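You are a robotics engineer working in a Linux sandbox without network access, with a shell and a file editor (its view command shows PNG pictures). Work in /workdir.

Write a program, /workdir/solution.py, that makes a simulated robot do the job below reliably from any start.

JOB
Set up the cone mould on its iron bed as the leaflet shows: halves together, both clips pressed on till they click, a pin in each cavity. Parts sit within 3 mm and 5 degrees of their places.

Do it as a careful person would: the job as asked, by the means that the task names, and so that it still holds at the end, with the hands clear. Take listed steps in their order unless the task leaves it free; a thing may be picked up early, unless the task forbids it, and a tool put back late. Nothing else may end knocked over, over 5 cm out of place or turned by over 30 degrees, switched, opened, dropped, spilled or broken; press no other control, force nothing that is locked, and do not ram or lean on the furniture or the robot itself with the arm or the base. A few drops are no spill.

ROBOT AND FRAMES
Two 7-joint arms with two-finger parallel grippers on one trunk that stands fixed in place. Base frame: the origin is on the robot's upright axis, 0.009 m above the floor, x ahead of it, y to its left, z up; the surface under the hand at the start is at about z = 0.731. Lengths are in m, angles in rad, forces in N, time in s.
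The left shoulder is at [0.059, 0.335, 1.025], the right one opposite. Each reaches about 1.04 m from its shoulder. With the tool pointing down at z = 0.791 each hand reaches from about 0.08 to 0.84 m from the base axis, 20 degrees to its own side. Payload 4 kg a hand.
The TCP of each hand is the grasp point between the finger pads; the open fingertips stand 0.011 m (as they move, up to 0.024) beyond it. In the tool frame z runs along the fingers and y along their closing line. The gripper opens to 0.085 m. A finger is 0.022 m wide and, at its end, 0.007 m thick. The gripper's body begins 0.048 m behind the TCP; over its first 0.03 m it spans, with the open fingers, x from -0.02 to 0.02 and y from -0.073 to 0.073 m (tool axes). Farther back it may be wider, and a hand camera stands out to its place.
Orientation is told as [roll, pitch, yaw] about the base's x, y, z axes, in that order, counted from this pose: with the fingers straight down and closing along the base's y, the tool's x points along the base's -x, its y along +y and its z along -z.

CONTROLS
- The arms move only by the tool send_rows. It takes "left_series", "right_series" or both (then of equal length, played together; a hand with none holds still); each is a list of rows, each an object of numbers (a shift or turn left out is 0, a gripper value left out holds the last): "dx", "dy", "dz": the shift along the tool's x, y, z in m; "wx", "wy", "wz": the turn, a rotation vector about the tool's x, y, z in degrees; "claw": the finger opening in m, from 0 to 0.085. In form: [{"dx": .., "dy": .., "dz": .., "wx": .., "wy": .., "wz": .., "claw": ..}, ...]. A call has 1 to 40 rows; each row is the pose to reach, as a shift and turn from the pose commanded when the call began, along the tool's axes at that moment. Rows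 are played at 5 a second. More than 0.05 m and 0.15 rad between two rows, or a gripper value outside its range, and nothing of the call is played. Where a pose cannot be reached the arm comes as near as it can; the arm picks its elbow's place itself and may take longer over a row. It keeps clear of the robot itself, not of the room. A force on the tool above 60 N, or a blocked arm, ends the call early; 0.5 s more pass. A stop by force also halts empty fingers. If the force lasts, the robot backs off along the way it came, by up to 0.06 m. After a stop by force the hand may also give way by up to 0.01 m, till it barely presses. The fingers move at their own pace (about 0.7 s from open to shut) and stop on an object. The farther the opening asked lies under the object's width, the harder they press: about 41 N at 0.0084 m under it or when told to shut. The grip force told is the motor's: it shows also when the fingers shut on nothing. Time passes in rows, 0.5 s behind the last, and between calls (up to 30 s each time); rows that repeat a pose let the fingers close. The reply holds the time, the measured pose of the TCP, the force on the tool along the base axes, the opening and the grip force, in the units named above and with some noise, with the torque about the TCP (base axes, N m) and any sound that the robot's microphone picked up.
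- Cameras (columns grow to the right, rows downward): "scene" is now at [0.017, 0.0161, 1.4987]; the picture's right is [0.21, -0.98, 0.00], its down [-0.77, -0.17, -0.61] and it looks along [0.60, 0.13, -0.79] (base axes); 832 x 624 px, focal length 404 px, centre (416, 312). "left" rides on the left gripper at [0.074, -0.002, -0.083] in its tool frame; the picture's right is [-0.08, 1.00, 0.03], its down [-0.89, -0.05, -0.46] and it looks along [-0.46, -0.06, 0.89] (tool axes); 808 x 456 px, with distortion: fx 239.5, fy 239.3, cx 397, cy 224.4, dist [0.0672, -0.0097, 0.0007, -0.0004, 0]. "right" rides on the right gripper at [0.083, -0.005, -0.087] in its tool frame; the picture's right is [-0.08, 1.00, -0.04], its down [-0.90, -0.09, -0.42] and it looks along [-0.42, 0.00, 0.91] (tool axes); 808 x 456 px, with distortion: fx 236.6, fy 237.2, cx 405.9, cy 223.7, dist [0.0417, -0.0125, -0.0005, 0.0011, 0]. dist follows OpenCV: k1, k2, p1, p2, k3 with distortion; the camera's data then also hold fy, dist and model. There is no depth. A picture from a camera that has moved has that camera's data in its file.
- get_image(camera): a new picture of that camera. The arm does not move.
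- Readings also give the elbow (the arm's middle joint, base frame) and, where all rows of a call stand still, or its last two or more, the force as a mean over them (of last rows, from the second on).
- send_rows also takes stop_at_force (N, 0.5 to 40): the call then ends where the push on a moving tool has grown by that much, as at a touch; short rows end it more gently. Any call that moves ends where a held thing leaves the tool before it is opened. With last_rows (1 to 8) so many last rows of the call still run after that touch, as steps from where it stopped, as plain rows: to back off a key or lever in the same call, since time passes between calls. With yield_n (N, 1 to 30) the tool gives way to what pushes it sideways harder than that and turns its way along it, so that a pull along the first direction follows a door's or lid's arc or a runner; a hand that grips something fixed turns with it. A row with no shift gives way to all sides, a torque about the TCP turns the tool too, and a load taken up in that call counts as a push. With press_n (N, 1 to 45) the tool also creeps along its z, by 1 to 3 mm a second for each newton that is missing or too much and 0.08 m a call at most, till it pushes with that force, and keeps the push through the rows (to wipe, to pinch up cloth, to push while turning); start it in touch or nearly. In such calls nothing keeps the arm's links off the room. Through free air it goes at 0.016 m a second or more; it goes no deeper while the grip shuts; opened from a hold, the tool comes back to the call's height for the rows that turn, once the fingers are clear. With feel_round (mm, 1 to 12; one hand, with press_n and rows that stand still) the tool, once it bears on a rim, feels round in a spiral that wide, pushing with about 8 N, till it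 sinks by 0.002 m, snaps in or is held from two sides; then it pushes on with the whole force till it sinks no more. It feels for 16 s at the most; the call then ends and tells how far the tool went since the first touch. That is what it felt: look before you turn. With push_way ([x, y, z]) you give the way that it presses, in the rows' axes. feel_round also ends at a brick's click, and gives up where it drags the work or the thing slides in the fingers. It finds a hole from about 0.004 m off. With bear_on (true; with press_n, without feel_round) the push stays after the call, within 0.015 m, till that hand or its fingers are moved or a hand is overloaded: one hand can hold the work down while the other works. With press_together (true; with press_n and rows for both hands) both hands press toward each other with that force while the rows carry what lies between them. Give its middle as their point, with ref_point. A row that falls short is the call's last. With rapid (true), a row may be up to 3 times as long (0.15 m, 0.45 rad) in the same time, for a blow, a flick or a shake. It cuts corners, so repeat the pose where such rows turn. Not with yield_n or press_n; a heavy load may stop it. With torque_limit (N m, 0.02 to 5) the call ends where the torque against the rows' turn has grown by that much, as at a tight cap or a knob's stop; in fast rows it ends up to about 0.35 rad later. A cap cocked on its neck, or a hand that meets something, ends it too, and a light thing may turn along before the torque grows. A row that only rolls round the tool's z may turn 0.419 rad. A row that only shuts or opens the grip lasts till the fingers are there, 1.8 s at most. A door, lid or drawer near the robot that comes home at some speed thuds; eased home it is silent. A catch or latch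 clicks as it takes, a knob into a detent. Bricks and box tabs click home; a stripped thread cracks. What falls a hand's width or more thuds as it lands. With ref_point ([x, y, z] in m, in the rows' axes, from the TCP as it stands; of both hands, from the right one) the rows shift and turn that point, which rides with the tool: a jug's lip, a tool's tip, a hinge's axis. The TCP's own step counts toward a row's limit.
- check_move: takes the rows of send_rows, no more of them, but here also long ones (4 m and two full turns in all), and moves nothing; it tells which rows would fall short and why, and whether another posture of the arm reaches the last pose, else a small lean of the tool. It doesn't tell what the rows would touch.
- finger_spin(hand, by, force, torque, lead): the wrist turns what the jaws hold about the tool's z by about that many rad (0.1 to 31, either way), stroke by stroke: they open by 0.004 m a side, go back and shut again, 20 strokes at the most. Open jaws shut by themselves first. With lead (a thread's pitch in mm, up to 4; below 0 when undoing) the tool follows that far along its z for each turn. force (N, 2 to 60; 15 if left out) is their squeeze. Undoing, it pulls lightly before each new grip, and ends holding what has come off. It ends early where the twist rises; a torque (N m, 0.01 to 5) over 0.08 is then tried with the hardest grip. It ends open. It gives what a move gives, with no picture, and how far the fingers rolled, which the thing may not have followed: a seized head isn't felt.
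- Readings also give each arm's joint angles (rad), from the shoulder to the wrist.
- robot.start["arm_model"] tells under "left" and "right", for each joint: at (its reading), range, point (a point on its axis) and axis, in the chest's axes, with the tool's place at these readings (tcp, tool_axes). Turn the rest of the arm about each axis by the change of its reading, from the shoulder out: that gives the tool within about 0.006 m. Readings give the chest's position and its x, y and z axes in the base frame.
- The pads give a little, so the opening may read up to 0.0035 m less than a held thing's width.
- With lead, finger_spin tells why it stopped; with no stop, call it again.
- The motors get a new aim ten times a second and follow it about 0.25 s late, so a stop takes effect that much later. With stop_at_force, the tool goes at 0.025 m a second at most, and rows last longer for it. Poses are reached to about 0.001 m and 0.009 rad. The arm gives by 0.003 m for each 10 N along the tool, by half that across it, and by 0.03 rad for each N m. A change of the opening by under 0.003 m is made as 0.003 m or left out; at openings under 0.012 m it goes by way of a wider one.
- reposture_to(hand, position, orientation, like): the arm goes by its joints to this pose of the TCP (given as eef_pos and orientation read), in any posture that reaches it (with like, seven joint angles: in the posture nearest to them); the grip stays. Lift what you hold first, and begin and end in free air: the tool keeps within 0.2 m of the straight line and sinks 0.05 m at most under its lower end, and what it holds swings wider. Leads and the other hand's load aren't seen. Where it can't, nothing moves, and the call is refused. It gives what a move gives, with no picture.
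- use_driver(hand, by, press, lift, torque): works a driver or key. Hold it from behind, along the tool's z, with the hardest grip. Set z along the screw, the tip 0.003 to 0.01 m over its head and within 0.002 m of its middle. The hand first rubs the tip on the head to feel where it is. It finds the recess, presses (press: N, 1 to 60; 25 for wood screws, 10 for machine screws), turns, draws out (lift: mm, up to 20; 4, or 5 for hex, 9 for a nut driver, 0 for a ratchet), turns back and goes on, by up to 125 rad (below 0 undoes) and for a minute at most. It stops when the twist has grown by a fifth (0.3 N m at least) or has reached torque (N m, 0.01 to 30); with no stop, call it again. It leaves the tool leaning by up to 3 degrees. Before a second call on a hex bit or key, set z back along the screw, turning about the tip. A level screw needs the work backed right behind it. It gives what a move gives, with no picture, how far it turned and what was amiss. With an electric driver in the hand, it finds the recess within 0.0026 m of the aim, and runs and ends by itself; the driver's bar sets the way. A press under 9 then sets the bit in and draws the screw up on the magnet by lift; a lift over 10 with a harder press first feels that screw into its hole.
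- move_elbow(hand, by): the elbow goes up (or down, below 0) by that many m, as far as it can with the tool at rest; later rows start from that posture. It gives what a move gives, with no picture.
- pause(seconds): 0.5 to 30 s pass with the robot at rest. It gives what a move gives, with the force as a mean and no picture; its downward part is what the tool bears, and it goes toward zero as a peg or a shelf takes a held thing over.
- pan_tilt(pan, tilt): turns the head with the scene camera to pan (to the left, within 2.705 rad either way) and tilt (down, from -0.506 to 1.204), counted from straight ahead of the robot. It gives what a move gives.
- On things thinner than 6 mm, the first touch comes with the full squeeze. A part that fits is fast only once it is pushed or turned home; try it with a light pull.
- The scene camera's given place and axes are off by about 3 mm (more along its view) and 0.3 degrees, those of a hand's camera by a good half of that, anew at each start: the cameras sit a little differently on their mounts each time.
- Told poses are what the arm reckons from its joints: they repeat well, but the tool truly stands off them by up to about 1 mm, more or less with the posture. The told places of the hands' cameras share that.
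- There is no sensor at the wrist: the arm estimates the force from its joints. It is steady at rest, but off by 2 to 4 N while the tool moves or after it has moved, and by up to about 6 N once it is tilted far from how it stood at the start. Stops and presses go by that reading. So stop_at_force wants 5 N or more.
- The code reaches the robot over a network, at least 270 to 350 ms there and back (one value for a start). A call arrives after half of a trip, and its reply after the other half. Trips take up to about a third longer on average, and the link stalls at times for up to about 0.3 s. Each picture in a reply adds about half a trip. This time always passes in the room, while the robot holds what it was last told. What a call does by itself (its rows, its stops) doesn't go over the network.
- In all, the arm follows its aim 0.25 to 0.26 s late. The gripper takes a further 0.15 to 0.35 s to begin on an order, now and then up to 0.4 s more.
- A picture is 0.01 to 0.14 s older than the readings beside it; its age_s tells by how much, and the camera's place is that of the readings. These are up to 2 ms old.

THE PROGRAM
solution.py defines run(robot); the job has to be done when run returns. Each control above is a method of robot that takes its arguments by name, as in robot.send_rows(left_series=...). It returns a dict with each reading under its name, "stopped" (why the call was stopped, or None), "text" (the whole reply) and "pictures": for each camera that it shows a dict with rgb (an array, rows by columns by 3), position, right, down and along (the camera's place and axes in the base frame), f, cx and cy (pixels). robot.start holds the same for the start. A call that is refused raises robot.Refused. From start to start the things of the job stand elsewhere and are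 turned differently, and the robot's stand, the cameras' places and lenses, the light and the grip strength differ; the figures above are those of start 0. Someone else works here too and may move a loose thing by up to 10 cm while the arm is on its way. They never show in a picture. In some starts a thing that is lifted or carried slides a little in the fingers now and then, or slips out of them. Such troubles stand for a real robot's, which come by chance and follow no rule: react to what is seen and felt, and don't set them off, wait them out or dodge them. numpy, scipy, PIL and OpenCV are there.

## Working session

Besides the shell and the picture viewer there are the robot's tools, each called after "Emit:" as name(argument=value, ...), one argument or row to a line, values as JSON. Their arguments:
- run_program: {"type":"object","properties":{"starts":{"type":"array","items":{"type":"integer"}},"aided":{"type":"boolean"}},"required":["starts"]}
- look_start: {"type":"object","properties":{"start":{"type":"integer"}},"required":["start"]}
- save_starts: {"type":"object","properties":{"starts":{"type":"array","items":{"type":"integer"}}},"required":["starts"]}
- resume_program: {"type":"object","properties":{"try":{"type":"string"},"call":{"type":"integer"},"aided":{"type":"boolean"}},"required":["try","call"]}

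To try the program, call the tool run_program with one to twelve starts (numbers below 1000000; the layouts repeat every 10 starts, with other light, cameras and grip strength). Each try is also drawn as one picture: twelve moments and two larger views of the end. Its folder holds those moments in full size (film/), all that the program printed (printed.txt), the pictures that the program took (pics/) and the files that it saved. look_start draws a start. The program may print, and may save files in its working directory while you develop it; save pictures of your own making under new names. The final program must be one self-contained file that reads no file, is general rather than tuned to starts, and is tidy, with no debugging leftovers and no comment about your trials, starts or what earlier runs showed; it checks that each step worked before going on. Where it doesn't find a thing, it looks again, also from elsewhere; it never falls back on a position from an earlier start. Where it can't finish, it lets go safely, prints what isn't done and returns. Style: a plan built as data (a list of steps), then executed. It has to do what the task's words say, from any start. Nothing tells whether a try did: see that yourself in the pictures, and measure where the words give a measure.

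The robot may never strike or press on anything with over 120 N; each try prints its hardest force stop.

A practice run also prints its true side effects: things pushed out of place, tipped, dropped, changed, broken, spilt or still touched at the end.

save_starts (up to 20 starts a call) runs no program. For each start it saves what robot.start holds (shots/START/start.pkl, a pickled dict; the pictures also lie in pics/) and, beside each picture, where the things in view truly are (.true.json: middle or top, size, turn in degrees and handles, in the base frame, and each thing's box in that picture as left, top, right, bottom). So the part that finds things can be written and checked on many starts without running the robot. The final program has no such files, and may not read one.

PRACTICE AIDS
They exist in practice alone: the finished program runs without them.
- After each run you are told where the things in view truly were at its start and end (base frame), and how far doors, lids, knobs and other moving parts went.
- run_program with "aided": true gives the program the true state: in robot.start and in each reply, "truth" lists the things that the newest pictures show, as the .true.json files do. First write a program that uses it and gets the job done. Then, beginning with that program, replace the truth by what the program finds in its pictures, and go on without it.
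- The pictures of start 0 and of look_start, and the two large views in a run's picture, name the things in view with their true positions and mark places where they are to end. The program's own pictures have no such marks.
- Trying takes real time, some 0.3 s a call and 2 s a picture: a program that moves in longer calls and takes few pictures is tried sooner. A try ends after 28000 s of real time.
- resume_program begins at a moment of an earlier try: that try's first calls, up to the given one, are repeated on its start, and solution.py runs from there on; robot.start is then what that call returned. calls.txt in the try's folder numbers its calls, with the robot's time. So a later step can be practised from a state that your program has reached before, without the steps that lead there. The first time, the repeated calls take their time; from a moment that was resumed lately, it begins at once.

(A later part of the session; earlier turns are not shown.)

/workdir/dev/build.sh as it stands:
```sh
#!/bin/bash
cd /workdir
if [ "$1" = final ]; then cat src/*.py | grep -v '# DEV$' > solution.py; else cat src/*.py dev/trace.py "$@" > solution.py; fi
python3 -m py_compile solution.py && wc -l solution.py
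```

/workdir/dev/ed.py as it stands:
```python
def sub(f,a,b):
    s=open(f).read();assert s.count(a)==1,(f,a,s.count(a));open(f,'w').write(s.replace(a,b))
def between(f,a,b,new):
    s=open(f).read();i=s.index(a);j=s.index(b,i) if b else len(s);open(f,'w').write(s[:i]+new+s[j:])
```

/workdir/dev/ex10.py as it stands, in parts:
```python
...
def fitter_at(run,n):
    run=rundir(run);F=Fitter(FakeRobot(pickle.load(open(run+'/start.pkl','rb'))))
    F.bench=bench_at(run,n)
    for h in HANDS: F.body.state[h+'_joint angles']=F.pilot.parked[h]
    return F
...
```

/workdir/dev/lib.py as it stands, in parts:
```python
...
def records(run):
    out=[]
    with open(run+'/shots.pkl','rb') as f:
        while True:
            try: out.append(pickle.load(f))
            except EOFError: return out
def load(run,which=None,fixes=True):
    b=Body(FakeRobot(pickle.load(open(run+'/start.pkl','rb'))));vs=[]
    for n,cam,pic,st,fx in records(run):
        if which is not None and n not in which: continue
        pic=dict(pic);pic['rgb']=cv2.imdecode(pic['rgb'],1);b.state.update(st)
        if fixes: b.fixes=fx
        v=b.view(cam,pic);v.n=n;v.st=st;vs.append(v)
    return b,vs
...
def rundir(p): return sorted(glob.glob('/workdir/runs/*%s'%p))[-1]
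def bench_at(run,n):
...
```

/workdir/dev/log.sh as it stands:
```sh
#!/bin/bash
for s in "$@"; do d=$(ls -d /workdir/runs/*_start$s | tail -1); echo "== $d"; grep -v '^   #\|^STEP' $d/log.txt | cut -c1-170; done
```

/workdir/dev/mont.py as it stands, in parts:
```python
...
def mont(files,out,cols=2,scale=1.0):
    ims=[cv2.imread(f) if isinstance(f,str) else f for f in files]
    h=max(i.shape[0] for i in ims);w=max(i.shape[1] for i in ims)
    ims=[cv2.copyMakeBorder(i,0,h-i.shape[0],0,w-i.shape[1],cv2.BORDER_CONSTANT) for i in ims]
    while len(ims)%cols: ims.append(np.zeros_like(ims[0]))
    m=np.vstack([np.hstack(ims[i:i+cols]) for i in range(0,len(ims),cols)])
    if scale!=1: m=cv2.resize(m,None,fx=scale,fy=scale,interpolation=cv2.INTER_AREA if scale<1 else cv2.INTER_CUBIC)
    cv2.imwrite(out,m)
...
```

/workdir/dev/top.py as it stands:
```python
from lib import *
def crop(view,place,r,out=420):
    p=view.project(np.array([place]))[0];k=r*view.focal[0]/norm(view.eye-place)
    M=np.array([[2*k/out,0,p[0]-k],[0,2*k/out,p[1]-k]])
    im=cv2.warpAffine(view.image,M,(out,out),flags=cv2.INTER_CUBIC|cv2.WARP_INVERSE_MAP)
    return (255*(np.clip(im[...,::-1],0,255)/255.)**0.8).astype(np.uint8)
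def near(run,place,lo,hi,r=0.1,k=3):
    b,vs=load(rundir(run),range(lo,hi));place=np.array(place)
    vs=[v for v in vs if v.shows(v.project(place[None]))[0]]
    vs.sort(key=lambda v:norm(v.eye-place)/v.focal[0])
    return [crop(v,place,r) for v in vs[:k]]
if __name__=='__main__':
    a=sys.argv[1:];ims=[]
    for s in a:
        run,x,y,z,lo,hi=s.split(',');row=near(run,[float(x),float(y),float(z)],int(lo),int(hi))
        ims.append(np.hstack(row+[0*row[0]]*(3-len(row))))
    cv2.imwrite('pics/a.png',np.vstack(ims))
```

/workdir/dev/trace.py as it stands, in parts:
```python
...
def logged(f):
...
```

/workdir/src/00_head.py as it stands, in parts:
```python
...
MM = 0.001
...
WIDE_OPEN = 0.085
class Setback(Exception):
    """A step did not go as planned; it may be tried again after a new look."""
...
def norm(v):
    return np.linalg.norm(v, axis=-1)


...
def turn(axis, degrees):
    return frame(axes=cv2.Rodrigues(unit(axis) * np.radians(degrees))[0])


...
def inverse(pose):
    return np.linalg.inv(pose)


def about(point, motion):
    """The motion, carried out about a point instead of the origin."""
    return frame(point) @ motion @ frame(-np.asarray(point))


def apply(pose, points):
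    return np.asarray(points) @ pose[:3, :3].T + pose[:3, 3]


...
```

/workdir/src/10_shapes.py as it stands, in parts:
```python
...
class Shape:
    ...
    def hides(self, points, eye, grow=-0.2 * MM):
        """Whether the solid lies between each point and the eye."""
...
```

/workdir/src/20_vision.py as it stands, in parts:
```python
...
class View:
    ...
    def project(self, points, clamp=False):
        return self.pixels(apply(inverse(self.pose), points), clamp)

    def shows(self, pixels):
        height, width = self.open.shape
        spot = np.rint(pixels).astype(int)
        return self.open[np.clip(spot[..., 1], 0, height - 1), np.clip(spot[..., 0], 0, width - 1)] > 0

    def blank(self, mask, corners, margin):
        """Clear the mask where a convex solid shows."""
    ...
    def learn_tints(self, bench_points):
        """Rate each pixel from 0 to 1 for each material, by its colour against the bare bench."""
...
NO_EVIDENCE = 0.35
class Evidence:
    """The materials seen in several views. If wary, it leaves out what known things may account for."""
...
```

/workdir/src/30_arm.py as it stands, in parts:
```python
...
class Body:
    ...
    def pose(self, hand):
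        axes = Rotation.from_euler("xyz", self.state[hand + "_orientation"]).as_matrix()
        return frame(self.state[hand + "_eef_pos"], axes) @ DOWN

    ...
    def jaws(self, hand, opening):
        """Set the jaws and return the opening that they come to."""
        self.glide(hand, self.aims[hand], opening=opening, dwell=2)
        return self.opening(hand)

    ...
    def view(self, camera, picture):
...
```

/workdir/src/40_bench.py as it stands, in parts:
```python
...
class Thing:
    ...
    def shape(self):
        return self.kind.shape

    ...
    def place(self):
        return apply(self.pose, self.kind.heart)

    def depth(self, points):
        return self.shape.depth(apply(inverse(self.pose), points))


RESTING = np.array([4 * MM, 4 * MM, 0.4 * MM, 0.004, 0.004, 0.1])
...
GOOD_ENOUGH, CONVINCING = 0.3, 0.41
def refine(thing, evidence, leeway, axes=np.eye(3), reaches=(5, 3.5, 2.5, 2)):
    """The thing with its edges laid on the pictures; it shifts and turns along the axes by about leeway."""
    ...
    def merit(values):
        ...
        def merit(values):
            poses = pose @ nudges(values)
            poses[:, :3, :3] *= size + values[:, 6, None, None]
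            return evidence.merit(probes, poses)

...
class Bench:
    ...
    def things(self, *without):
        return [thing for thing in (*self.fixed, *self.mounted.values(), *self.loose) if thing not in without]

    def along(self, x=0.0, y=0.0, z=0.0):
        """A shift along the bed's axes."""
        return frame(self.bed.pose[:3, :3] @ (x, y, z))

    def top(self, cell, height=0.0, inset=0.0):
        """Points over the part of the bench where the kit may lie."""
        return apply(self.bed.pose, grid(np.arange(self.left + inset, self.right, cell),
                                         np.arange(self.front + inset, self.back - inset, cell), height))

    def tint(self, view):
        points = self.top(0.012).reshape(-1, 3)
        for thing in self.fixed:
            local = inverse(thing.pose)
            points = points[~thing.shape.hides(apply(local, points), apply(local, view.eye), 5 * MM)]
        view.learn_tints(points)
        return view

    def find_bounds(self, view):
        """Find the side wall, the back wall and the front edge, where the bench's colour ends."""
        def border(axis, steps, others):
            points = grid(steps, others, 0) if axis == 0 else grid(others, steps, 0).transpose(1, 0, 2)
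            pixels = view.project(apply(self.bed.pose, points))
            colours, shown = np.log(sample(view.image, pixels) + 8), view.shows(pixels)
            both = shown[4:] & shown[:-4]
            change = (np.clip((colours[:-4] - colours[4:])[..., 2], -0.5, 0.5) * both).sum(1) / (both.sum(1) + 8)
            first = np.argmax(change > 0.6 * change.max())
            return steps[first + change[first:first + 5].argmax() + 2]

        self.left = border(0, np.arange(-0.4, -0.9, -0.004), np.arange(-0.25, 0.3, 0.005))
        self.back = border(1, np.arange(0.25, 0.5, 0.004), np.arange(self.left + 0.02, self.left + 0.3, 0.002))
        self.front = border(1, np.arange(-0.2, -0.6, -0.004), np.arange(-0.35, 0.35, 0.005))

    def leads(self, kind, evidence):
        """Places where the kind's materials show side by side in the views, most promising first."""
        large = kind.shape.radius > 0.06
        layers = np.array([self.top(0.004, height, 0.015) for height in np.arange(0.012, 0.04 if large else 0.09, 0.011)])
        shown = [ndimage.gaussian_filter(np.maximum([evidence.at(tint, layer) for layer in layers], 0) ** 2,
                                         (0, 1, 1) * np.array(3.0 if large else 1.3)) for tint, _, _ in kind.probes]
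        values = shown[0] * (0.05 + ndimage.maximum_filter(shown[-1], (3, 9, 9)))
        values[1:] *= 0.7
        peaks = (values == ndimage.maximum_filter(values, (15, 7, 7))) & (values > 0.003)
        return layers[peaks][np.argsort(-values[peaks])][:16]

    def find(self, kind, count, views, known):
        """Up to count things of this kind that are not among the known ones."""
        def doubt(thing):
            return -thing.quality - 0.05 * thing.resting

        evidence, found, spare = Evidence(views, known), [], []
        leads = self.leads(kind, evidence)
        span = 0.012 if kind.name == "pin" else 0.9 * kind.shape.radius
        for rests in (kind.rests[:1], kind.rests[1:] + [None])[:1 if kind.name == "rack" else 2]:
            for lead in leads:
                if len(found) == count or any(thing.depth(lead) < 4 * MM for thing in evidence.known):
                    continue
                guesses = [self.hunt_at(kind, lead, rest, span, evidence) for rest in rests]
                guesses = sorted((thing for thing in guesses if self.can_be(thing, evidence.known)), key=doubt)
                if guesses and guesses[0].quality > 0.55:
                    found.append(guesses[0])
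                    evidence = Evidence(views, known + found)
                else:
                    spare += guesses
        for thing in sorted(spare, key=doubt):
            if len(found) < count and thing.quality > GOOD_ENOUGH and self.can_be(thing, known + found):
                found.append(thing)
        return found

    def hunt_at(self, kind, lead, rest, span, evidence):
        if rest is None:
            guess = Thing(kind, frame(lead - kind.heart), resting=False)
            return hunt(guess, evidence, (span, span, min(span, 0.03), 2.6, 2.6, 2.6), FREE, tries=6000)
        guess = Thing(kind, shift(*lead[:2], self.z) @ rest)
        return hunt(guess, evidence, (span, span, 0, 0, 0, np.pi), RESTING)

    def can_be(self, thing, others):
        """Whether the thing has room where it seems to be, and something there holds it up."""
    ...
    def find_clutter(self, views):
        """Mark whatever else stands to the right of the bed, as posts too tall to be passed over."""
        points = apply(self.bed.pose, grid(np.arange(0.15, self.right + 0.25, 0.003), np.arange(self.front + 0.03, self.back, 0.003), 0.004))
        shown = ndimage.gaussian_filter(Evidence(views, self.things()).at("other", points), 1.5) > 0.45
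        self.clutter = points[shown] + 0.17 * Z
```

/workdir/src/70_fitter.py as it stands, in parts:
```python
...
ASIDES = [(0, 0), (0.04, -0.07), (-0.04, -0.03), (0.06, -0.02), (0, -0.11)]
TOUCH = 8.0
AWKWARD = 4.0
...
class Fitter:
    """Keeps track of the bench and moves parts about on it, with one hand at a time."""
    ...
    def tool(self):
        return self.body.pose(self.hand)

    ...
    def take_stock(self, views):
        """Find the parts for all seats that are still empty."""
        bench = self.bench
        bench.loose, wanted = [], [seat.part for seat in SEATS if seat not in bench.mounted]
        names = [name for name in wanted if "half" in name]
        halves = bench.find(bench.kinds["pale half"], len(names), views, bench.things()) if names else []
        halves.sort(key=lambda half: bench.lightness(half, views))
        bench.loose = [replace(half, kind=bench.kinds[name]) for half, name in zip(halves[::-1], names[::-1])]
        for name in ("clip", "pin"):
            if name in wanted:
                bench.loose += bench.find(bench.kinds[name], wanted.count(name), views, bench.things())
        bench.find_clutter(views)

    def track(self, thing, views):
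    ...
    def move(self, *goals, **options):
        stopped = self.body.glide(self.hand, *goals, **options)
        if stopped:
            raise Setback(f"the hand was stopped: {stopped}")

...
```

```bash
cd /workdir && cat > dev/ev.sh <<'EOF'
#!/bin/bash
# events only
for s in "$@"; do d=$(ls -d /workdir/runs/*_start$s | tail -1); echo "== $d"; grep -v '^   #\|^STEP\|^inspect' $d/log.txt | grep -B${B:-2} -A${A:-1} '^[a-z ]*[a-z0-9]: \|^ROLL\|^REFUSED\|^EXC\|^Trace' | cut -c1-200; done
EOF
chmod +x dev/ev.sh; A=2 dev/ev.sh 46 47 49; grep -A12 ROLL runs/014_start46/log.txt | head -14 | cut -c1-140
```

```text
== /workdir/runs/014_start46
CARRY pin [0.556 0.189 0.748]>[ 0.651 -0.023  0.789] 1.5 l c[ 0 22] o24 tilt -22>80 az 79>6 g0.6
seen pin q0.77 [0.7 0.2]
put a pin in cavity 4: the left arm was stopped on its way: stopped in row 7 (left hand): the held thing left the tool; the commanded pose is now the measured one
stock 1s pin q0.71 [0.761 0.343 0.748] | pin q0.70 [0.507 0.06  0.748] | pin q0.70 [0.613 0.231 0.748] | pin q0.72 [0.694 0.016 0.748]
CARRY pin [0.507 0.06  0.748]>[ 0.651 -0.023  0.789] 1.1 l c[ 0 19] o24 tilt -23>81 az -128>-9 g0.1
--
seen pin q0.78 [2.1 1.5]
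load q0.64 [-0.5 -0.6 -0.4] 0.4 q0.62 [ 0.3 -0.5 -0.4] 2.5
ROLL [0.694 0.016 0.748] 1
seen pin q0.58 [1.2 0.3]
left q0.56 [3.  8.3]
ROLL [0.705 0.017 0.748] 1
seen pin q0.68 [1.2 2.6]
left q0.74 [4.1 0.7]
--
CARRY pin [0.47  0.078 0.748]>[0.641 0.064 0.789] 1.6 r c[ 0 22] o24 tilt -23>80 az 0>-9 g0.7
seen pin q0.71 [2.1 0.8]
put a pin in cavity 1: the right arm was stopped on its way: stopped (right hand): the held thing left the tool; the commanded pose is now the measured one
stock 1s pin q0.68 [0.529 0.126 0.748]
CARRY pin [0.529 0.126 0.748]>[0.643 0.064 0.789] 1.7 r c[ 0 22] o24 tilt -23>81 az 14>-9 g0.6
seen pin q0.74 [1.  0.2]
put a pin in cavity 1: the hand was stopped: stopped in row 6 (right hand): the held thing left the tool; the commanded pose is now the measured one
stock 1s pin q0.68 [0.565 0.143 0.748]
CARRY pin [0.565 0.143 0.748]>[0.643 0.064 0.789] 1.6 r c[ 0 22] o24 tilt -23>80 az 20>-9 g0.6
== /workdir/runs/014_start47
CARRY pin [0.518 0.138 0.752]>[0.692 0.092 0.793] 1.9 l c[ 0 22] o24 tilt -22>81 az 12>-10 g0.6
seen pin q0.75 [1.1 0.2]
put a pin in cavity 3: the hand was stopped: stopped in row 6 (left hand): the held thing left the tool; the commanded pose is now the measured one
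stock 7s pin q0.60 [0.491 0.4   0.752] | pin q0.64 [0.687 0.335 0.752] | pin q0.34 FREE [ 0.8   -0.331  0.749]
put a pin in cavity 3: neither hand can take the pin as it lies
stock 3s pin q0.62 [0.491 0.4   0.752] | pin q0.65 [0.687 0.335 0.752] | pin q0.66 [0.588 0.16  0.753]
CARRY pin [0.588 0.16  0.753]>[0.692 0.092 0.793] 1.8 l c[ 0 22] o24 tilt -22>81 az 10>-10 g0.5
seen pin q0.69 [1.4 0.4]
put a pin in cavity 3: the hand was stopped: stopped in row 6 (left hand): the held thing left the tool; the commanded pose is now the measured one
stock 2s pin q0.58 [0.491 0.4   0.752] | pin q0.68 [0.557 0.077 0.752] | pin q0.65 [0.687 0.335 0.752]
CARRY pin [0.557 0.077 0.752]>[0.691 0.091 0.793] 2.2 l c[ 0 22] o24 tilt -22>80 az -37>-10 g0.7
== /workdir/runs/014_start49
ROLL [0.694 0.016 0.748] 1
   #249 654 send r 33 [ 329.7 -419.4 1080.6] e[-0.3  0.6  0.6] F [1 1 0] w85.3
   #250 660 send l 21 [688.   16.7 850. ] e[-0.1 -0.2  0.6] F [2 2 0] w85.3
   #251 image left
seen pin q0.58 [1.2 0.3]
   #252 663 send l 9 [687.4  18.  796.4] e[ 0.1  0.3 -0. ] F [0 1 1] w0.0
   #253 666 send l 12 [688.2  17.4 784.1] e[ 1.  -0.1  3.6] F [1 1 4] w0.0 stop_=5
   #254 669 send l 11 [714.8  13.3 781.2] e[-0.1 -0.4  1.7] F [1 0 3] w0.0 stop_=15
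   #255 672 send l 6 [713.7  14.2 848. ] e[-1.2  0.5 -0.3] F [1 1 0] w0.0
   #256 674 send l 3 [713.7  14.2 847.9] e[-1.2  0.5 -0.4] F [1 1 0] w85.3
   #257 image left
left q0.56 [3.  8.3]
ROLL [0.705 0.017 0.748] 1
   #258 683 send l 9 [698.6  17.1 849.4] e[-0.2  0.1 -0.1] F [2 0 0] w85.3
```

```bash
cd /workdir && cat > dev/ex13.py <<'EOF'
from ex10 import *
F=fitter_at('014_start47',197);B=F.bench;B.loose=[]
b,vs=load(rundir('014_start47'),range(183,199));[B.tint(v) for v in vs]
E=Evidence(vs,B.things());K=B.kinds['pin']
L=B.leads(K,E);print(L.round(3))
for l in L:
    if norm(l[:2]-(0.588,0.16))<0.03:
        for r in K.rests+[None]:
            t=B.hunt_at(K,l,r,0.012,E);print(t.place,t.quality,B.can_be(t,E.known))
t=bench_at(rundir('014_start47'),205).loose[-1];print(t.place,refine(t,E,RESTING).quality,[E.merit([p],t.pose[None]) for p in K.probes],[v.shows(v.project(t.place[None]))[0] for v in vs])
EOF
python3 dev/ex13.py; python3 dev/top.py 014_start47,0.588,0.16,0.753,183,199
```

```text
[[ 0.786 -0.314  0.752]
 [ 0.489  0.401  0.752]
 [ 0.667  0.683  0.763]
 [ 0.703  0.686  0.763]
 [ 0.735  0.689  0.763]
 [ 0.615  0.678  0.763]
 [ 1.025  0.717  0.763]
 [ 0.688  0.335  0.752]
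 [ 0.705  0.618  0.829]
 [ 0.85   0.7    0.763]
 [ 0.806  0.696  0.763]
 [ 0.826  0.698  0.763]
 [ 0.812 -0.332  0.752]
 [ 0.646  0.608  0.829]
 [ 0.761  0.619  0.829]
 [ 0.729  0.616  0.829]]
[0.588  0.1599 0.7526] 0.6878792516371222 [array([0.2143], dtype=float32), array([0.2115], dtype=float32)] [np.True_, np.True_, np.True_, np.False_, np.False_, np.True_, np.True_]
```

View /workdir/pics/a.png

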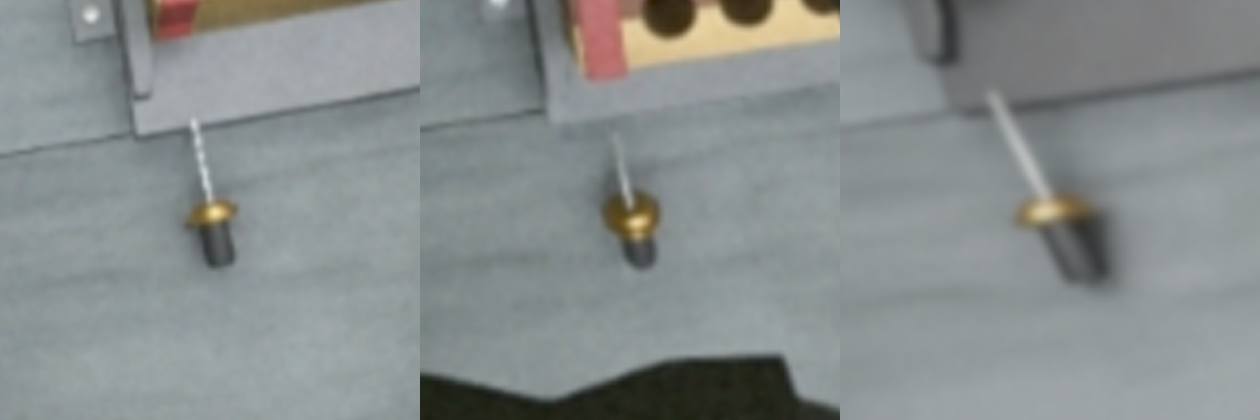

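```bash
cd /workdir && cat > /tmp/e.py <<'EOF'
import sys;sys.path.insert(0,'dev')
from ed import *
J='src/80_job.py';F='src/70_fitter.py';B='src/40_bench.py';G='src/60_grips.py';S='src/50_space.py';A='src/30_arm.py'
between(B,'    def tint(self','    def find_bounds','''    def tint(self, view):
        """Rate the view's colours against the bare bench. What shows against the walls tells nothing."""
        points = self.top(0.012).reshape(-1, 3)
        beyond = np.ones_like(view.open)
        view.blank(beyond, points, 3)
        for thing in self.fixed:
            local = inverse(thing.pose)
            points = points[~thing.shape.hides(apply(local, points), apply(local, view.eye), 5 * MM)]
        view.learn_tints(points)
        for tint in ("red", "wood", "brass"):
            np.minimum(view.tints[tint], NO_EVIDENCE, out=view.tints[tint], where=beyond > 0)
        return view

''')
sub(B,'(values > 0.003)','(values > 0.0002)')
sub(B,'if len(found) < count and thing.quality > GOOD_ENOUGH','if len(found) < count and thing.quality > CONVINCING')
EOF
python3 /tmp/e.py; cat > dev/stock.py <<'EOF'
"""replay all stock-takings"""
from ex10 import *
import re
from multiprocessing import Pool
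cv2.setNumThreads(1)
def jobs(pat):
    for run in sorted(glob.glob('runs/'+pat)):
        ims=[];last=None
        for l in open(run+'/log.txt'):
            if ' image ' in l: ims.append(int(re.findall(r'#(\d+)',l)[0]))
            if l.startswith('stock'):
                key=sorted(tuple(np.round(np.array(x.split(),float)[:2]/0.05)) for x in re.findall(r'\[(.*?)\]',l))
                if key!=last: yield run,ims[-7:]
                last=key
def one(job):
    run,ims=job
    F=fitter_at(run.split('/')[1],ims[-1]);B=F.bench;old=B.loose
    b,vs=load(run,ims)
    if ims[0]<10:
        fx=records(run)[7][4]
        for v in vs: v.pose=v.told@fx[v.camera]
    [B.tint(v) for v in vs];t0=time.time();ranks={}
    L0=B.leads
    def leads(k,e): ranks[k.name[-4:]]=L0(k,e);return ranks[k.name[-4:]]
    B.leads=leads
    F.take_stock(vs)
    s=' '.join('%s%.0f%s/%d%s'%(t.kind.name[0].upper() if 'half' in t.kind.name else t.kind.name[0],t.quality*100,'' if t.resting else 'F',np.argmax(t.depth(ranks[t.kind.name[-4:]])<0.015),'' if any(norm(o.place-t.place)<0.003 and o.kind is t.kind for o in old) else ' NEW%s'%t.place.round(3)) for t in B.loose)
    return '%s %d %.0fs %s %s'%(run[5:],ims[0],time.time()-t0,s,'MISSING %d'%(8-len(B.mounted)-len(B.loose)) if len(B.mounted)+len(B.loose)<8 else '')
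if __name__=='__main__':
    with Pool(2) as p:
        for s in p.imap(one,list(jobs(sys.argv[1]))): print(s,flush=True)
EOF
OMP_NUM_THREADS=1 OPENBLAS_NUM_THREADS=1 python3 dev/stock.py '01[1-4]_*'
```

```text
011_start42 3 3s P80/0 D83/3 c64/0 c65/1 p73/0 p69/1 p74/2 p72/3 
011_start42 229 7s  MISSING 1
011_start42 327 6s  MISSING 1
011_start43 3 8s P81/0 D73/1 c59/0 c61/2 p66/2 p69/3 p66/4 p50/1 
011_start43 58 3s P74/0 c56/0 c58/1 p57/1 p63/2 p63/3 p62/4 
012_start40 3 4s P74/0 D72/3 c62/0 c62/2 p69/0 p71/1 p66/2 p63/3 
012_start41 3 3s P81/0 D83/4 c62/0 c65/1 p65/0 p65/1 p66/2 p68/3 
012_start41 52 2s c63/0 c66/2 p66/0 p65/1 p62/2 p64/3 
012_start44 3 5s P83/1 D74/0 c62/0 c61/1 p59/0 p66/1 p70/3 p68F/2 
012_start44 132 3s p70/0 p69/1 p71/2 p70F/3 
012_start45 3 3s P79/2 D76/0 c66/0 c65/1 p69/0 p71/1 p66/2 p71/3 
013_start46 3 3s P78/0 D74/2 c65/0 c63/2 p68/0 p67/1 p69/2 p69/3 
013_start46 186 1s p70/0 p71/1 
013_start46 242 1s p69/0 
013_start47 3 4s P72/0 D69/1 c59/0 c59/2 p60/1 p59/2 p63/4 p66/5 
013_start47 69 8s c56/0 c60/1 p61/1 p63/7 p61/11 p54/2 
013_start47 254 0s  
013_start47 278 1s p66/1 
013_start48 3 3s P79/0 D65/3 c62/0 c60/1 p64/0 p65/1 p66/2 p68/3 
013_start49 3 5s P68/0 NEW[ 0.69  -0.178  0.761] D68/2 NEW[ 0.498 -0.11   0.762] c56/0 c53/1 p60/1 p60/2 p61/3 p60/4 
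013_start49 36 3s P67/0 c57/4 c55/6 p57/0 p60/1 p61/3 p63/4 
013_start49 102 4s c52/5 p59/1 p61/2 p61/3 p60/4 
013_start51 3 3s P78/0 D78/3 c60/0 c62/1 p60/0 p62/1 p68/2 p61/3 
013_start51 83 2s c60/0 p59/0 p67/1 p61/2 p61/3 
013_start51 115 2s c58/0 p60/0 p61/1 p58/2 p65/3 
013_start51 218 1s p63/0 p65/1 p62/2 
013_start51 339 3s p70/0 NEW[0.441 0.106 0.758] 
013_start51 355 3s p68/0 
013_start51 380 1s p65/0 
013_start52 3 3s P79/0 D69/3 c62/0 c60/2 p69/0 p69/1 p73/2 p66/3 
013_start52 219 1s p66/0 
013_start53 3 3s P78/0 D75/1 c56/0 c59/2 p58/0 p59/1 p61/2 p64/3 
014_start46 3 4s P78/0 D76/2 c65/0 c63/2 p68/0 p70/1 p68/2 p71/3 
014_start46 155 2s p71/0 p70/1 p70/2 p72/3 
014_start46 295 1s p68/0 
014_start47 3 4s P73/0 D69/1 c58/0 c58/1 p62/1 p56/2 p66/4 p64/5 
014_start47 184 7s p60/1 p64/4 MISSING 1
014_start47 200 3s p62/1 p65/2 p66/15 
014_start47 224 2s p58/1 p68/2 p65/4 
014_start49 3 5s P69/0 D67/2 c56/0 c55F/1 p62/1 p60/2 p60/3 p60/4 
```

```bash
cd /workdir && cat >> dev/ex13.py <<'EOF'
ims=[]
for v in vs[:1]+vs[2:4]+vs[6:]:
    im=v.image[...,::-1].copy()*0.6;im[...,2]+=150*v.tints['brass'];im[...,0]+=150*v.tints['black'];ims.append(cv2.resize(np.clip(im,0,255).astype(np.uint8),(808,456)))
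mont(ims,'pics/a.png',2,0.9);print(B.left)
EOF
python3 dev/ex13.py
```

```text
[[ 0.789 -0.31   0.752]
 [ 0.489  0.401  0.752]
 [ 0.663  0.682  0.763]
 [ 0.615  0.678  0.763]
 [ 0.688  0.335  0.752]
 [ 0.735  0.685  0.763]
 [ 0.767  0.688  0.763]
 [ 0.685  0.616  0.818]
 [ 0.87   0.702  0.763]
 [ 0.811  0.692  0.763]
 [ 0.709  0.618  0.818]
 [ 0.653  0.613  0.818]
 [ 0.77   0.612  0.829]
 [ 0.785  0.626  0.818]
 [ 0.805  0.628  0.818]
 [ 1.023  0.696  0.774]]
[0.588  0.1599 0.7526] 0.6878792516371222 [array([0.2143], dtype=float32), array([0.2115], dtype=float32)] [np.True_, np.True_, np.True_, np.False_, np.False_, np.True_, np.True_]
-0.5920000000000002
```

View /workdir/pics/a.png

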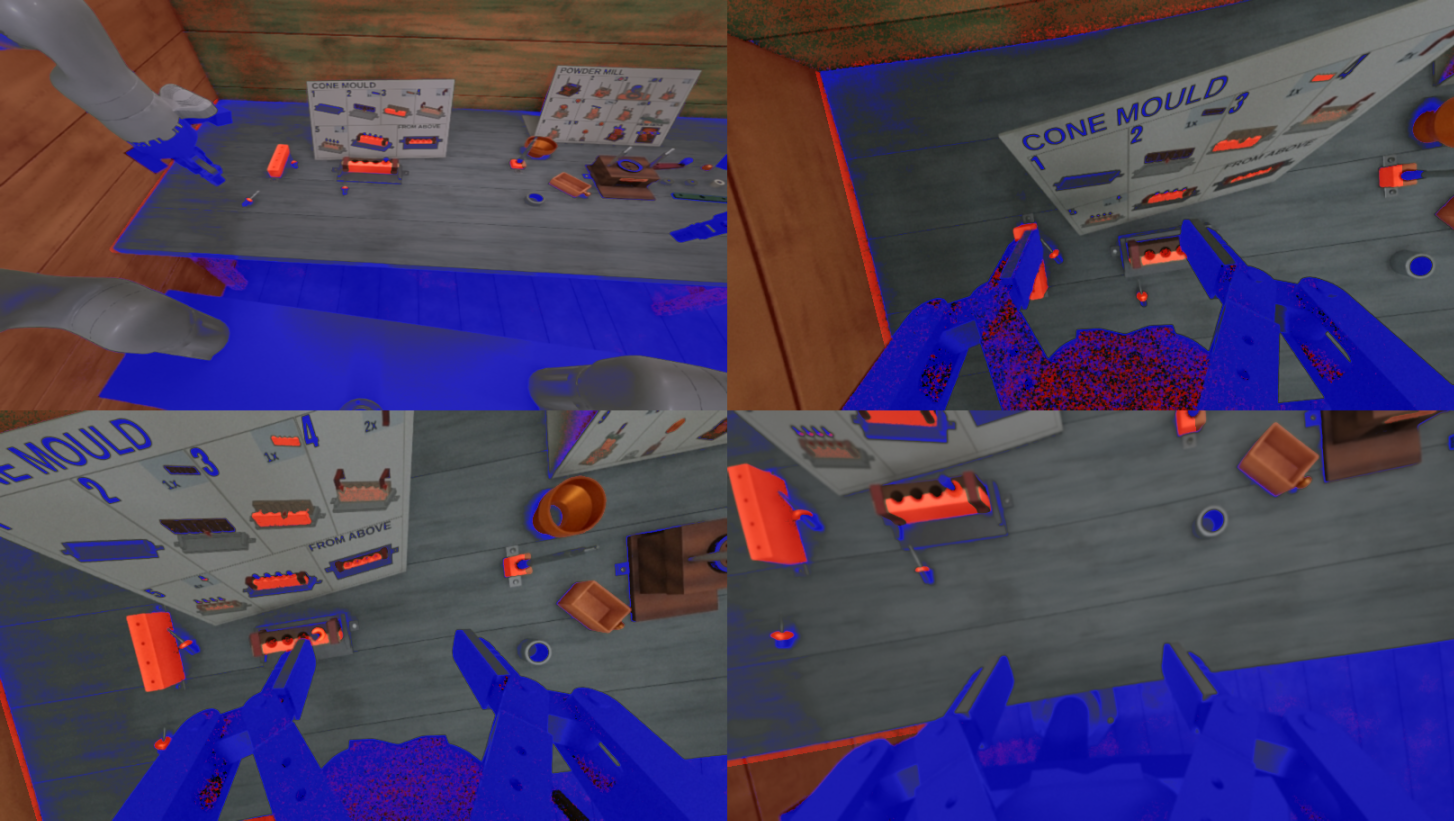

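```bash
cd /workdir && cat > /tmp/e.py <<'EOF'
import sys;sys.path.insert(0,'dev')
from ed import *
J='src/80_job.py';F='src/70_fitter.py';B='src/40_bench.py';G='src/60_grips.py';S='src/50_space.py';A='src/30_arm.py'
sub(B,"view.blank(beyond, points, 3)","view.blank(beyond, self.top(0.012, inset=0.015).reshape(-1, 3), 0)")
sub(F,'''        bench.find_clutter(views)
''','''        if len(bench.loose) < len(wanted):
            bench.right = WIDER_SEARCH
        bench.find_clutter(views)
''')
sub(F,'TOUCH = 8.0','WIDER_SEARCH = 0.6\nTOUCH = 8.0')
EOF
python3 /tmp/e.py; OMP_NUM_THREADS=1 OPENBLAS_NUM_THREADS=1 python3 dev/stock.py '01[1-4]_start[45][379]'
```

```text
011_start43 3 5s P81/0 D73/1 c59/0 c61/2 p66/2 p69/3 p66/4 p50/1 
011_start43 58 3s P74/0 c56/0 c58/1 p57/1 p63/2 p63/3 p62/4 
013_start47 3 3s P72/0 D69/1 c59/0 c59/2 p60/1 p59/2 p63/3 p66/4 
013_start47 69 5s c56/0 c60/1 p61/1 p63/3 p61/4 p54/2 
013_start47 254 0s  
013_start47 278 1s p66/1 
013_start49 3 5s P68/0 NEW[ 0.69  -0.178  0.761] D68/1 NEW[ 0.498 -0.11   0.762] c56/0 c53/1 p60/1 p60/2 p61/3 p60/4 
013_start49 36 3s P67/0 c57/4 c55/6 p57/0 p60/1 p61/3 p63/4 
013_start49 102 4s c52/5 p59/1 p61/2 p61/3 p60/4 
013_start53 3 3s P78/0 D75/1 c56/0 c59/2 p58/0 p59/1 p61/2 p64/3 
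014_start47 3 3s P73/0 D69/1 c58/0 c58/1 p62/1 p56/2 p66/3 p64/4 
014_start47 184 2s p60/1 p64/2 p68/3 NEW[0.588 0.16  0.752] 
014_start47 200 2s p62/1 p65/2 p66/3 
014_start47 224 2s p58/1 p68/2 p65/3 
014_start49 3 4s P69/0 D67/1 c56/0 c55F/1 p62/1 p60/2 p60/3 p60/4 
```

```bash
cd /workdir && cat > dev/drop.py <<'EOF'
_check=Fitter.check_load;_dropped=Counter();_rng=[]
DROPS={'dark half':1,'pale half':1,'clip':1,'pin':2}
def check(self,view):
    if not _rng: _rng.append(np.random.default_rng(int(self.bench.size*1e6)))
    r=_rng[0];name=self.load.kind.name
    if _dropped[name]<DROPS[name] and r.random()<0.6:
        _dropped[name]+=1
        d=r.uniform(-1,1,2)*(0.05,0.04)-(0,0.02)
        self.move(self.bench.along(*d,0.015)@about(self.tool[:3,3],turn(r.normal(size=3),r.uniform(0,15)))@self.body.aims[self.hand])
        self.body.jaws(self.hand,WIDE_OPEN)
        raise Setback('TEST DROP')
    _check(self,view)
Fitter.check_load=check
TRIES=5
run=logged(run)
EOF
dev/build.sh dev/drop.py
```

```text
2259 solution.py
```

Emit:
run_program(
  starts=[40,45,48,53],
)

```text
start 40: the program ran to its end; ended at 565 s after 209 calls; force stops 0; side effects: none; picture: runs/015_start40/film.png
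truly, at the start (base frame, m): dark mould half middle [0.476, -0.156, 0.755], turned 55.0 degrees; pale mould half middle [0.82, 0.22, 0.755], turned 81.0 degrees; piercing pin middle [0.503, 0.12, 0.746], turned 167.0 degrees; piercing pin middle [0.528, 0.264, 0.746], turned -68.0 degrees; piercing pin middle [0.716, -0.022, 0.746], turned 125.0 degrees; piercing pin middle [0.619, 0.11, 0.746], turned -76.0 degrees; red spring clip middle [0.715, -0.184, 0.739], turned 167.0 degrees; red spring clip middle [0.779, -0.032, 0.739], turned 0.0 degrees; ring burr middle [0.561, -0.5, 0.742], turned -110.0 degrees; burr spindle middle [0.697, -0.516, 0.81], turned -91.0 degrees
truly, at the end (base frame, m): dark mould half middle [0.642, -0.08, 0.765], turned -91.0 degrees; pale mould half middle [0.626, -0.08, 0.765], turned -91.0 degrees; piercing pin middle [0.503, 0.12, 0.746], turned 167.0 degrees; piercing pin middle [0.528, 0.264, 0.746], turned -68.0 degrees; piercing pin middle [0.718, -0.023, 0.741], turned 33.0 degrees; piercing pin middle [0.619, 0.11, 0.746], turned -76.0 degrees; red spring clip middle [0.766, -0.039, 0.75], turned 85.0 degrees; red spring clip middle [0.637, -0.005, 0.774], turned 89.0 degrees; ring burr middle [0.561, -0.5, 0.742], turned -110.0 degrees
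#79 put the left clip on: TEST DROP
#142 put the right clip on: neither hand can take the clip as it lies
#158 put the right clip on: neither hand can take the clip as it lies
#174 put the right clip on: neither hand can take the clip as it lies
#190 put the right clip on: neither hand can take the clip as it lies
#208 put the right clip on: neither hand can take the clip as it lies
#209 Not done: put the right clip on; press the right clip till it clicks; put a pin in cavity 4; put a pin in cavity 3; put a pin in cavity 2; put a pin i

start 45: the program ran to its end; ended at 321 s after 110 calls; force stops 0; side effects: none; picture: runs/015_start45/film.png
truly, at the start (base frame, m): dark mould half middle [0.633, 0.272, 0.754], turned -31.0 degrees; pale mould half middle [0.515, -0.151, 0.754], turned 89.0 degrees; piercing pin middle [0.67, -0.1, 0.746], turned -15.0 degrees; piercing pin middle [0.733, -0.048, 0.746], turned -51.0 degrees; piercing pin middle [0.827, 0.187, 0.746], turned -128.0 degrees; piercing pin middle [0.423, -0.069, 0.746], turned -53.0 degrees; red spring clip middle [0.688, -0.221, 0.739], turned 145.0 degrees; red spring clip middle [0.606, -0.335, 0.739], turned -82.0 degrees; ring burr middle [0.469, -0.508, 0.743], turned -100.0 degrees; burr spindle middle [0.639, -0.541, 0.807], turned -96.0 degrees
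truly, at the end (base frame, m): dark mould half middle [0.588, -0.118, 0.762], turned -119.0 degrees; pale mould half middle [0.514, -0.151, 0.754], turned 89.0 degrees; piercing pin middle [0.536, 0.086, 0.746], turned -86.0 degrees; piercing pin middle [0.733, -0.048, 0.746], turned -51.0 degrees; piercing pin middle [0.827, 0.187, 0.746], turned -128.0 degrees; piercing pin middle [0.423, -0.069, 0.746], turned -53.0 degrees; red spring clip middle [0.688, -0.221, 0.739], turned 145.0 degrees; red spring clip middle [0.606, -0.335, 0.739], turned -82.0 degrees; ring burr middle [0.469, -0.508, 0.743], turned -100.0 degrees; burr spindle middle [0.639, -0.541, 0.807], turned -96.0 degrees; powder drawer middle [0.498, -0.654, 0.747], turned -83.0 degrees
#45 stand the dark half on the bed: TEST DROP
#61 stand the dark half on the bed: no loose dark half is to be seen
#77 stand the dark half on the bed: no loose dark half is to be seen
#93 stand the dark half on the bed: no loose dark half is to be seen
#109 stand the dark half on the bed: no loose dark half is to be seen
#110 Not done: stand the dark half on the bed; push the dark half against the fence; stand the pale half in front of it; push the halves together; put the

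start 48: the program ran to its end; ended at 357 s after 123 calls; force stops 0; side effects: none; picture: runs/015_start48/film.png
truly, at the start (base frame, m): dark mould half middle [0.58, 0.215, 0.76], turned 91.0 degrees; pale mould half middle [0.617, -0.124, 0.76], turned -70.0 degrees; piercing pin middle [0.523, 0.008, 0.752], turned -17.0 degrees; piercing pin middle [0.734, 0.223, 0.752], turned 31.0 degrees; piercing pin middle [0.621, 0.372, 0.752], turned 50.0 degrees; piercing pin middle [0.713, 0.055, 0.752], turned 138.0 degrees; red spring clip middle [0.787, -0.079, 0.746], turned -103.0 degrees; red spring clip middle [0.709, -0.177, 0.746], turned -119.0 degrees; powder drawer middle [0.638, -0.538, 0.754], turned -93.0 degrees; ring burr middle [0.669, -0.441, 0.749], turned -47.0 degrees; burr spindle middle [0.761, -0.38, 0.819], turned -86.0 degrees; brass hopper middle [0.789, -0.459, 0.764], turned -86.0 degrees; green bridge bar middle [0.671, -0.857, 0.744], turned -90.0 degrees
truly, at the end (base frame, m): dark mould half middle [0.667, 0.041, 0.773], turned -89.0 degrees; pale mould half middle [0.617, -0.124, 0.76], turned -70.0 degrees; piercing pin middle [0.523, 0.008, 0.752], turned -17.0 degrees; piercing pin middle [0.734, 0.223, 0.752], turned 31.0 degrees; piercing pin middle [0.621, 0.372, 0.752], turned 50.0 degrees; piercing pin middle [0.312, 0.212, 0.752], turned -86.0 degrees; red spring clip middle [0.787, -0.079, 0.746], turned -103.0 degrees; red spring clip middle [0.709, -0.177, 0.746], turned -119.0 degrees
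#29 make room around the bed: TEST DROP
#57 stand the dark half on the bed: TEST DROP
#74 stand the dark half on the bed: no loose dark half is to be seen
#90 stand the dark half on the bed: no loose dark half is to be seen
#106 stand the dark half on the bed: no loose dark half is to be seen
#123 Not done: make room around the bed; stand the dark half on the bed; push the dark half against the fence; stand the pale half in front of it; push the

start 53: the program ran to its end; ended at 335 s after 113 calls; force stops 0; side effects: none; picture: runs/015_start53/film.png
truly, at the start (base frame, m): dark mould half middle [0.651, 0.041, 0.753], turned 121.0 degrees; pale mould half middle [0.925, 0.491, 0.753], turned -27.0 degrees; piercing pin middle [0.519, 0.263, 0.745], turned -92.0 degrees; piercing pin middle [0.593, 0.196, 0.745], turned 179.0 degrees; piercing pin middle [0.649, 0.34, 0.745], turned 154.0 degrees; piercing pin middle [0.572, 0.482, 0.745], turned 136.0 degrees; red spring clip middle [0.722, -0.102, 0.739], turned -157.0 degrees; red spring clip middle [0.605, -0.237, 0.739], turned -144.0 degrees; ring burr middle [0.72, -0.29, 0.742], turned -77.0 degrees; burr spindle middle [0.803, -0.271, 0.809], turned -86.0 degrees; powder drawer middle [0.67, -0.408, 0.747], turned -73.0 degrees; brass hopper middle [0.857, -0.35, 0.758], turned -133.0 degrees
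truly, at the end (base frame, m): dark mould half middle [0.642, 0.179, 0.761], turned -49.0 degrees; pale mould half middle [0.925, 0.491, 0.753], turned -27.0 degrees; piercing pin middle [0.519, 0.263, 0.745], turned -92.0 degrees; piercing pin middle [0.593, 0.194, 0.745], turned -169.0 degrees; piercing pin middle [0.528, 0.087, 0.745], turned -98.0 degrees; piercing pin middle [0.572, 0.482, 0.745], turned 136.0 degrees; red spring clip middle [0.722, -0.102, 0.739], turned -157.0 degrees; red spring clip middle [0.605, -0.237, 0.739], turned -144.0 degrees
#29 stand the dark half on the bed: TEST DROP
#62 stand the dark half on the bed: no loose dark half is to be seen
#78 stand the dark half on the bed: no loose dark half is to be seen
#96 stand the dark half on the bed: no loose dark half is to be seen
#112 stand the dark half on the bed: no loose dark half is to be seen
#113 Not done: stand the dark half on the bed; push the dark half against the fence; stand the pale half in front of it; push the halves together; put the
```

```bash
cd /workdir && sed -i 's/def crop(view,place,r,out=420)/def crop(view,place,r,out=330)/;s/r=0.1,k=3/r=0.12,k=4/;s/(3-len(row))/(4-len(row))/' dev/top.py && python3 dev/top.py 015_start40,0.74,-0.03,0.75,125,142 015_start45,0.588,-0.118,0.762,46,61 015_start48,0.667,0.041,0.77,58,74 015_start53,0.642,0.179,0.76,46,62; for s in 40 53; do dev/log.sh $s | grep -v '^inspect [dp]' | head -17 | tail -13; done
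```

```text
load q0.76 [0.1 0.4 0.9] 0.4 q0.76 [0.1 0.5 0.9] 0.4
CARRY pale half [0.82  0.219 0.755]>[ 0.607 -0.08   0.742] 2.3 l c[ 0 34] o24 tilt -12>-0 az -9>89 g1.5
seen pale half q0.77 [0.4 0. ]
load q0.63 [ 0.2  0.2 -0.5] 0.3 q0.76 [-0.7  0.3  0.3] 0.5
CARRY clip [ 0.711 -0.183  0.74 ]>[ 0.638 -0.005  0.788] 3.1 l c[ 0 -6] o24 tilt -23>68 az -13>-91 g0.6
seen clip q0.62 [0.9 0.1]
put the left clip on: TEST DROP
inspect clip q0.06 [-2.6 -0.3 -2.9] 0.8
inspect clip q0.07 [ 2.7 -0.9 -3.1] 1.2
stock 5s clip q0.59 [ 0.783 -0.032  0.74 ] | clip q0.58 [ 0.769 -0.032  0.745] | pin q0.64 [0.52  0.26  0.745] | pin q0.62 [0.61  0.108 0.745] | pin q0.66 [0.504 0.128 0.
CARRY clip [ 0.783 -0.032  0.74 ]>[0.458 0.016 0.74 ] 1.7 r c[ 0 -6] o24 tilt 23>23 az -1>180 g0.6
seen clip q0.73 [0.5 0.2]
load q0.70 [ 0.6 -0.   0.3] 0.7 q0.71 [ 0.9 -0.1 -0.2] 1.3
stand the dark half on the bed: TEST DROP
stock 10s pale q0.79 [0.925 0.491 0.753] | clip q0.59 [ 0.601 -0.239  0.739] | clip q0.58 [ 0.718 -0.103  0.739] | pin q0.58 [0.591 0.201 0.744] | pin q0.56 FREE [0.652 0
CARRY pin [0.652 0.347 0.743]>[0.519 0.09  0.744] 2.2 l c[  0 -23] o24 tilt -15>-36 az 64>-120 g1.6
seen pin q0.65 [1.3 1.2]
load q0.38 [-0.2 -0.2 -0.3] 0.4 q0.41 [ 0.3 -0.1 -0.8] 7.2
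left q0.59 [2.9 1.7]
stand the dark half on the bed: no loose dark half is to be seen
stock 15s pale q0.80 [0.925 0.492 0.753] | clip q0.61 [ 0.602 -0.239  0.739] | clip q0.61 [ 0.718 -0.103  0.739] | pin q0.60 [0.577 0.487 0.744] | pin q0.59 [0.51  0.264 
stand the dark half on the bed: no loose dark half is to be seen
stock 20s pale q0.80 [0.924 0.492 0.753] | clip q0.61 [ 0.718 -0.103  0.739] | clip q0.59 [ 0.602 -0.239  0.739] | pin q0.63 [0.52  0.087 0.744] | pin q0.55 [0.591 0.202 
stand the dark half on the bed: no loose dark half is to be seen
stock 21s pale q0.77 [0.925 0.491 0.753] | clip q0.60 [ 0.601 -0.239  0.739] | clip q0.58 [ 0.718 -0.103  0.739] | pin q0.57 [0.51  0.264 0.744] | pin q0.62 [0.519 0.087 
stand the dark half on the bed: no loose dark half is to be seenTraceback (most recent call last):
  File "/workdir/dev/top.py", line 16, in <module>
    ims.append(np.hstack(row+[0*row[0]]*(4-len(row))))
                                ~~~^^^
IndexError: list index out of range
```

View /workdir/pics/a.png

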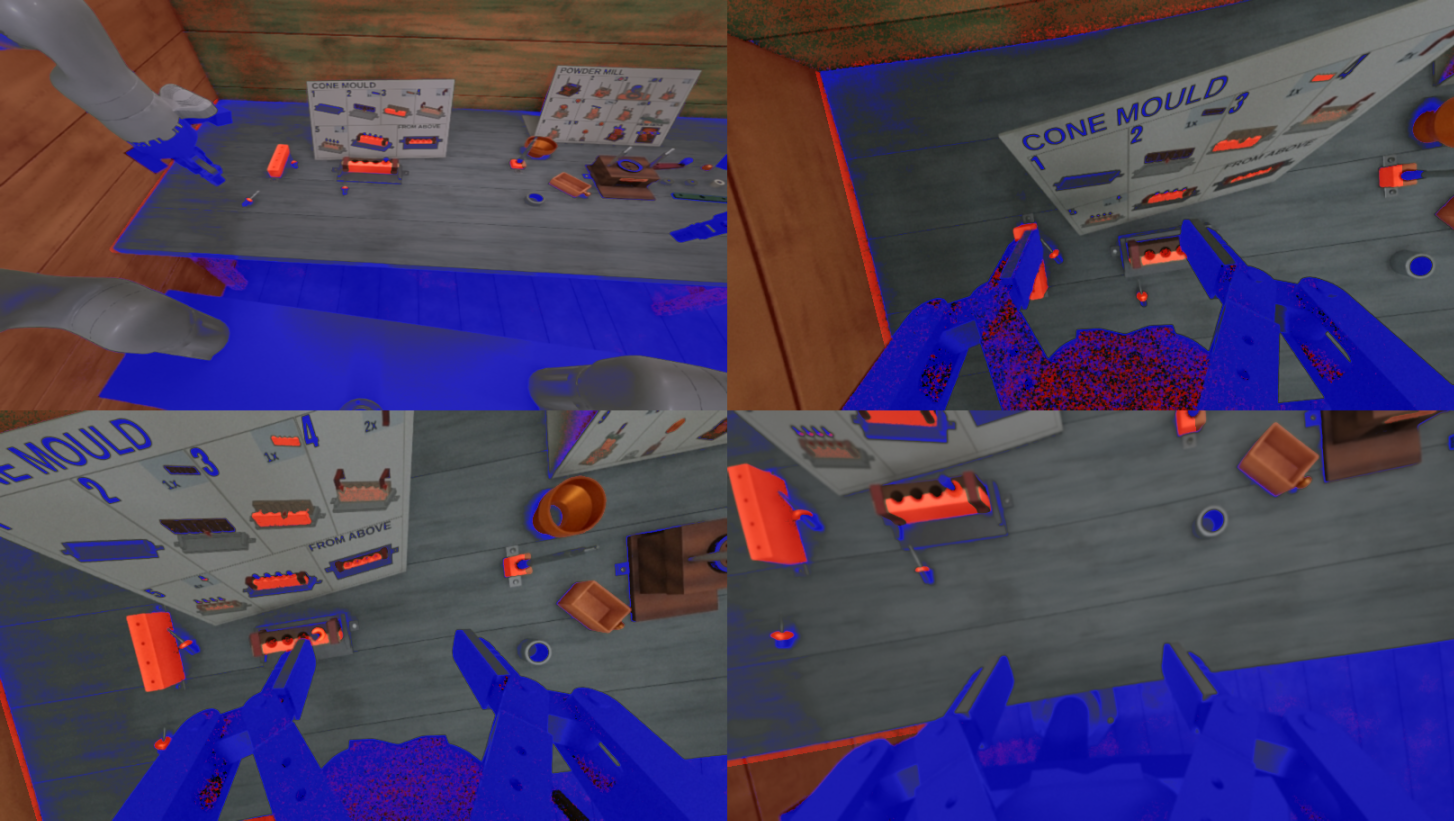

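```bash
cd /workdir && python3 dev/top.py 015_start40,0.74,-0.03,0.75,142,158 015_start45,0.588,-0.118,0.762,46,61 015_start48,0.667,0.041,0.77,58,74 015_start53,0.642,0.179,0.76,62,78;  dev/log.sh 40 | grep stock | tail -1
```

```text
stock 5s clip q0.68 FREE [ 0.766 -0.038  0.746] | pin q0.64 [0.52  0.26  0.745] | pin q0.63 [0.504 0.128 0.744] | pin q0.62 [0.61  0.108 0.745] | pin q0.64 FREE [ 0.71  -
```

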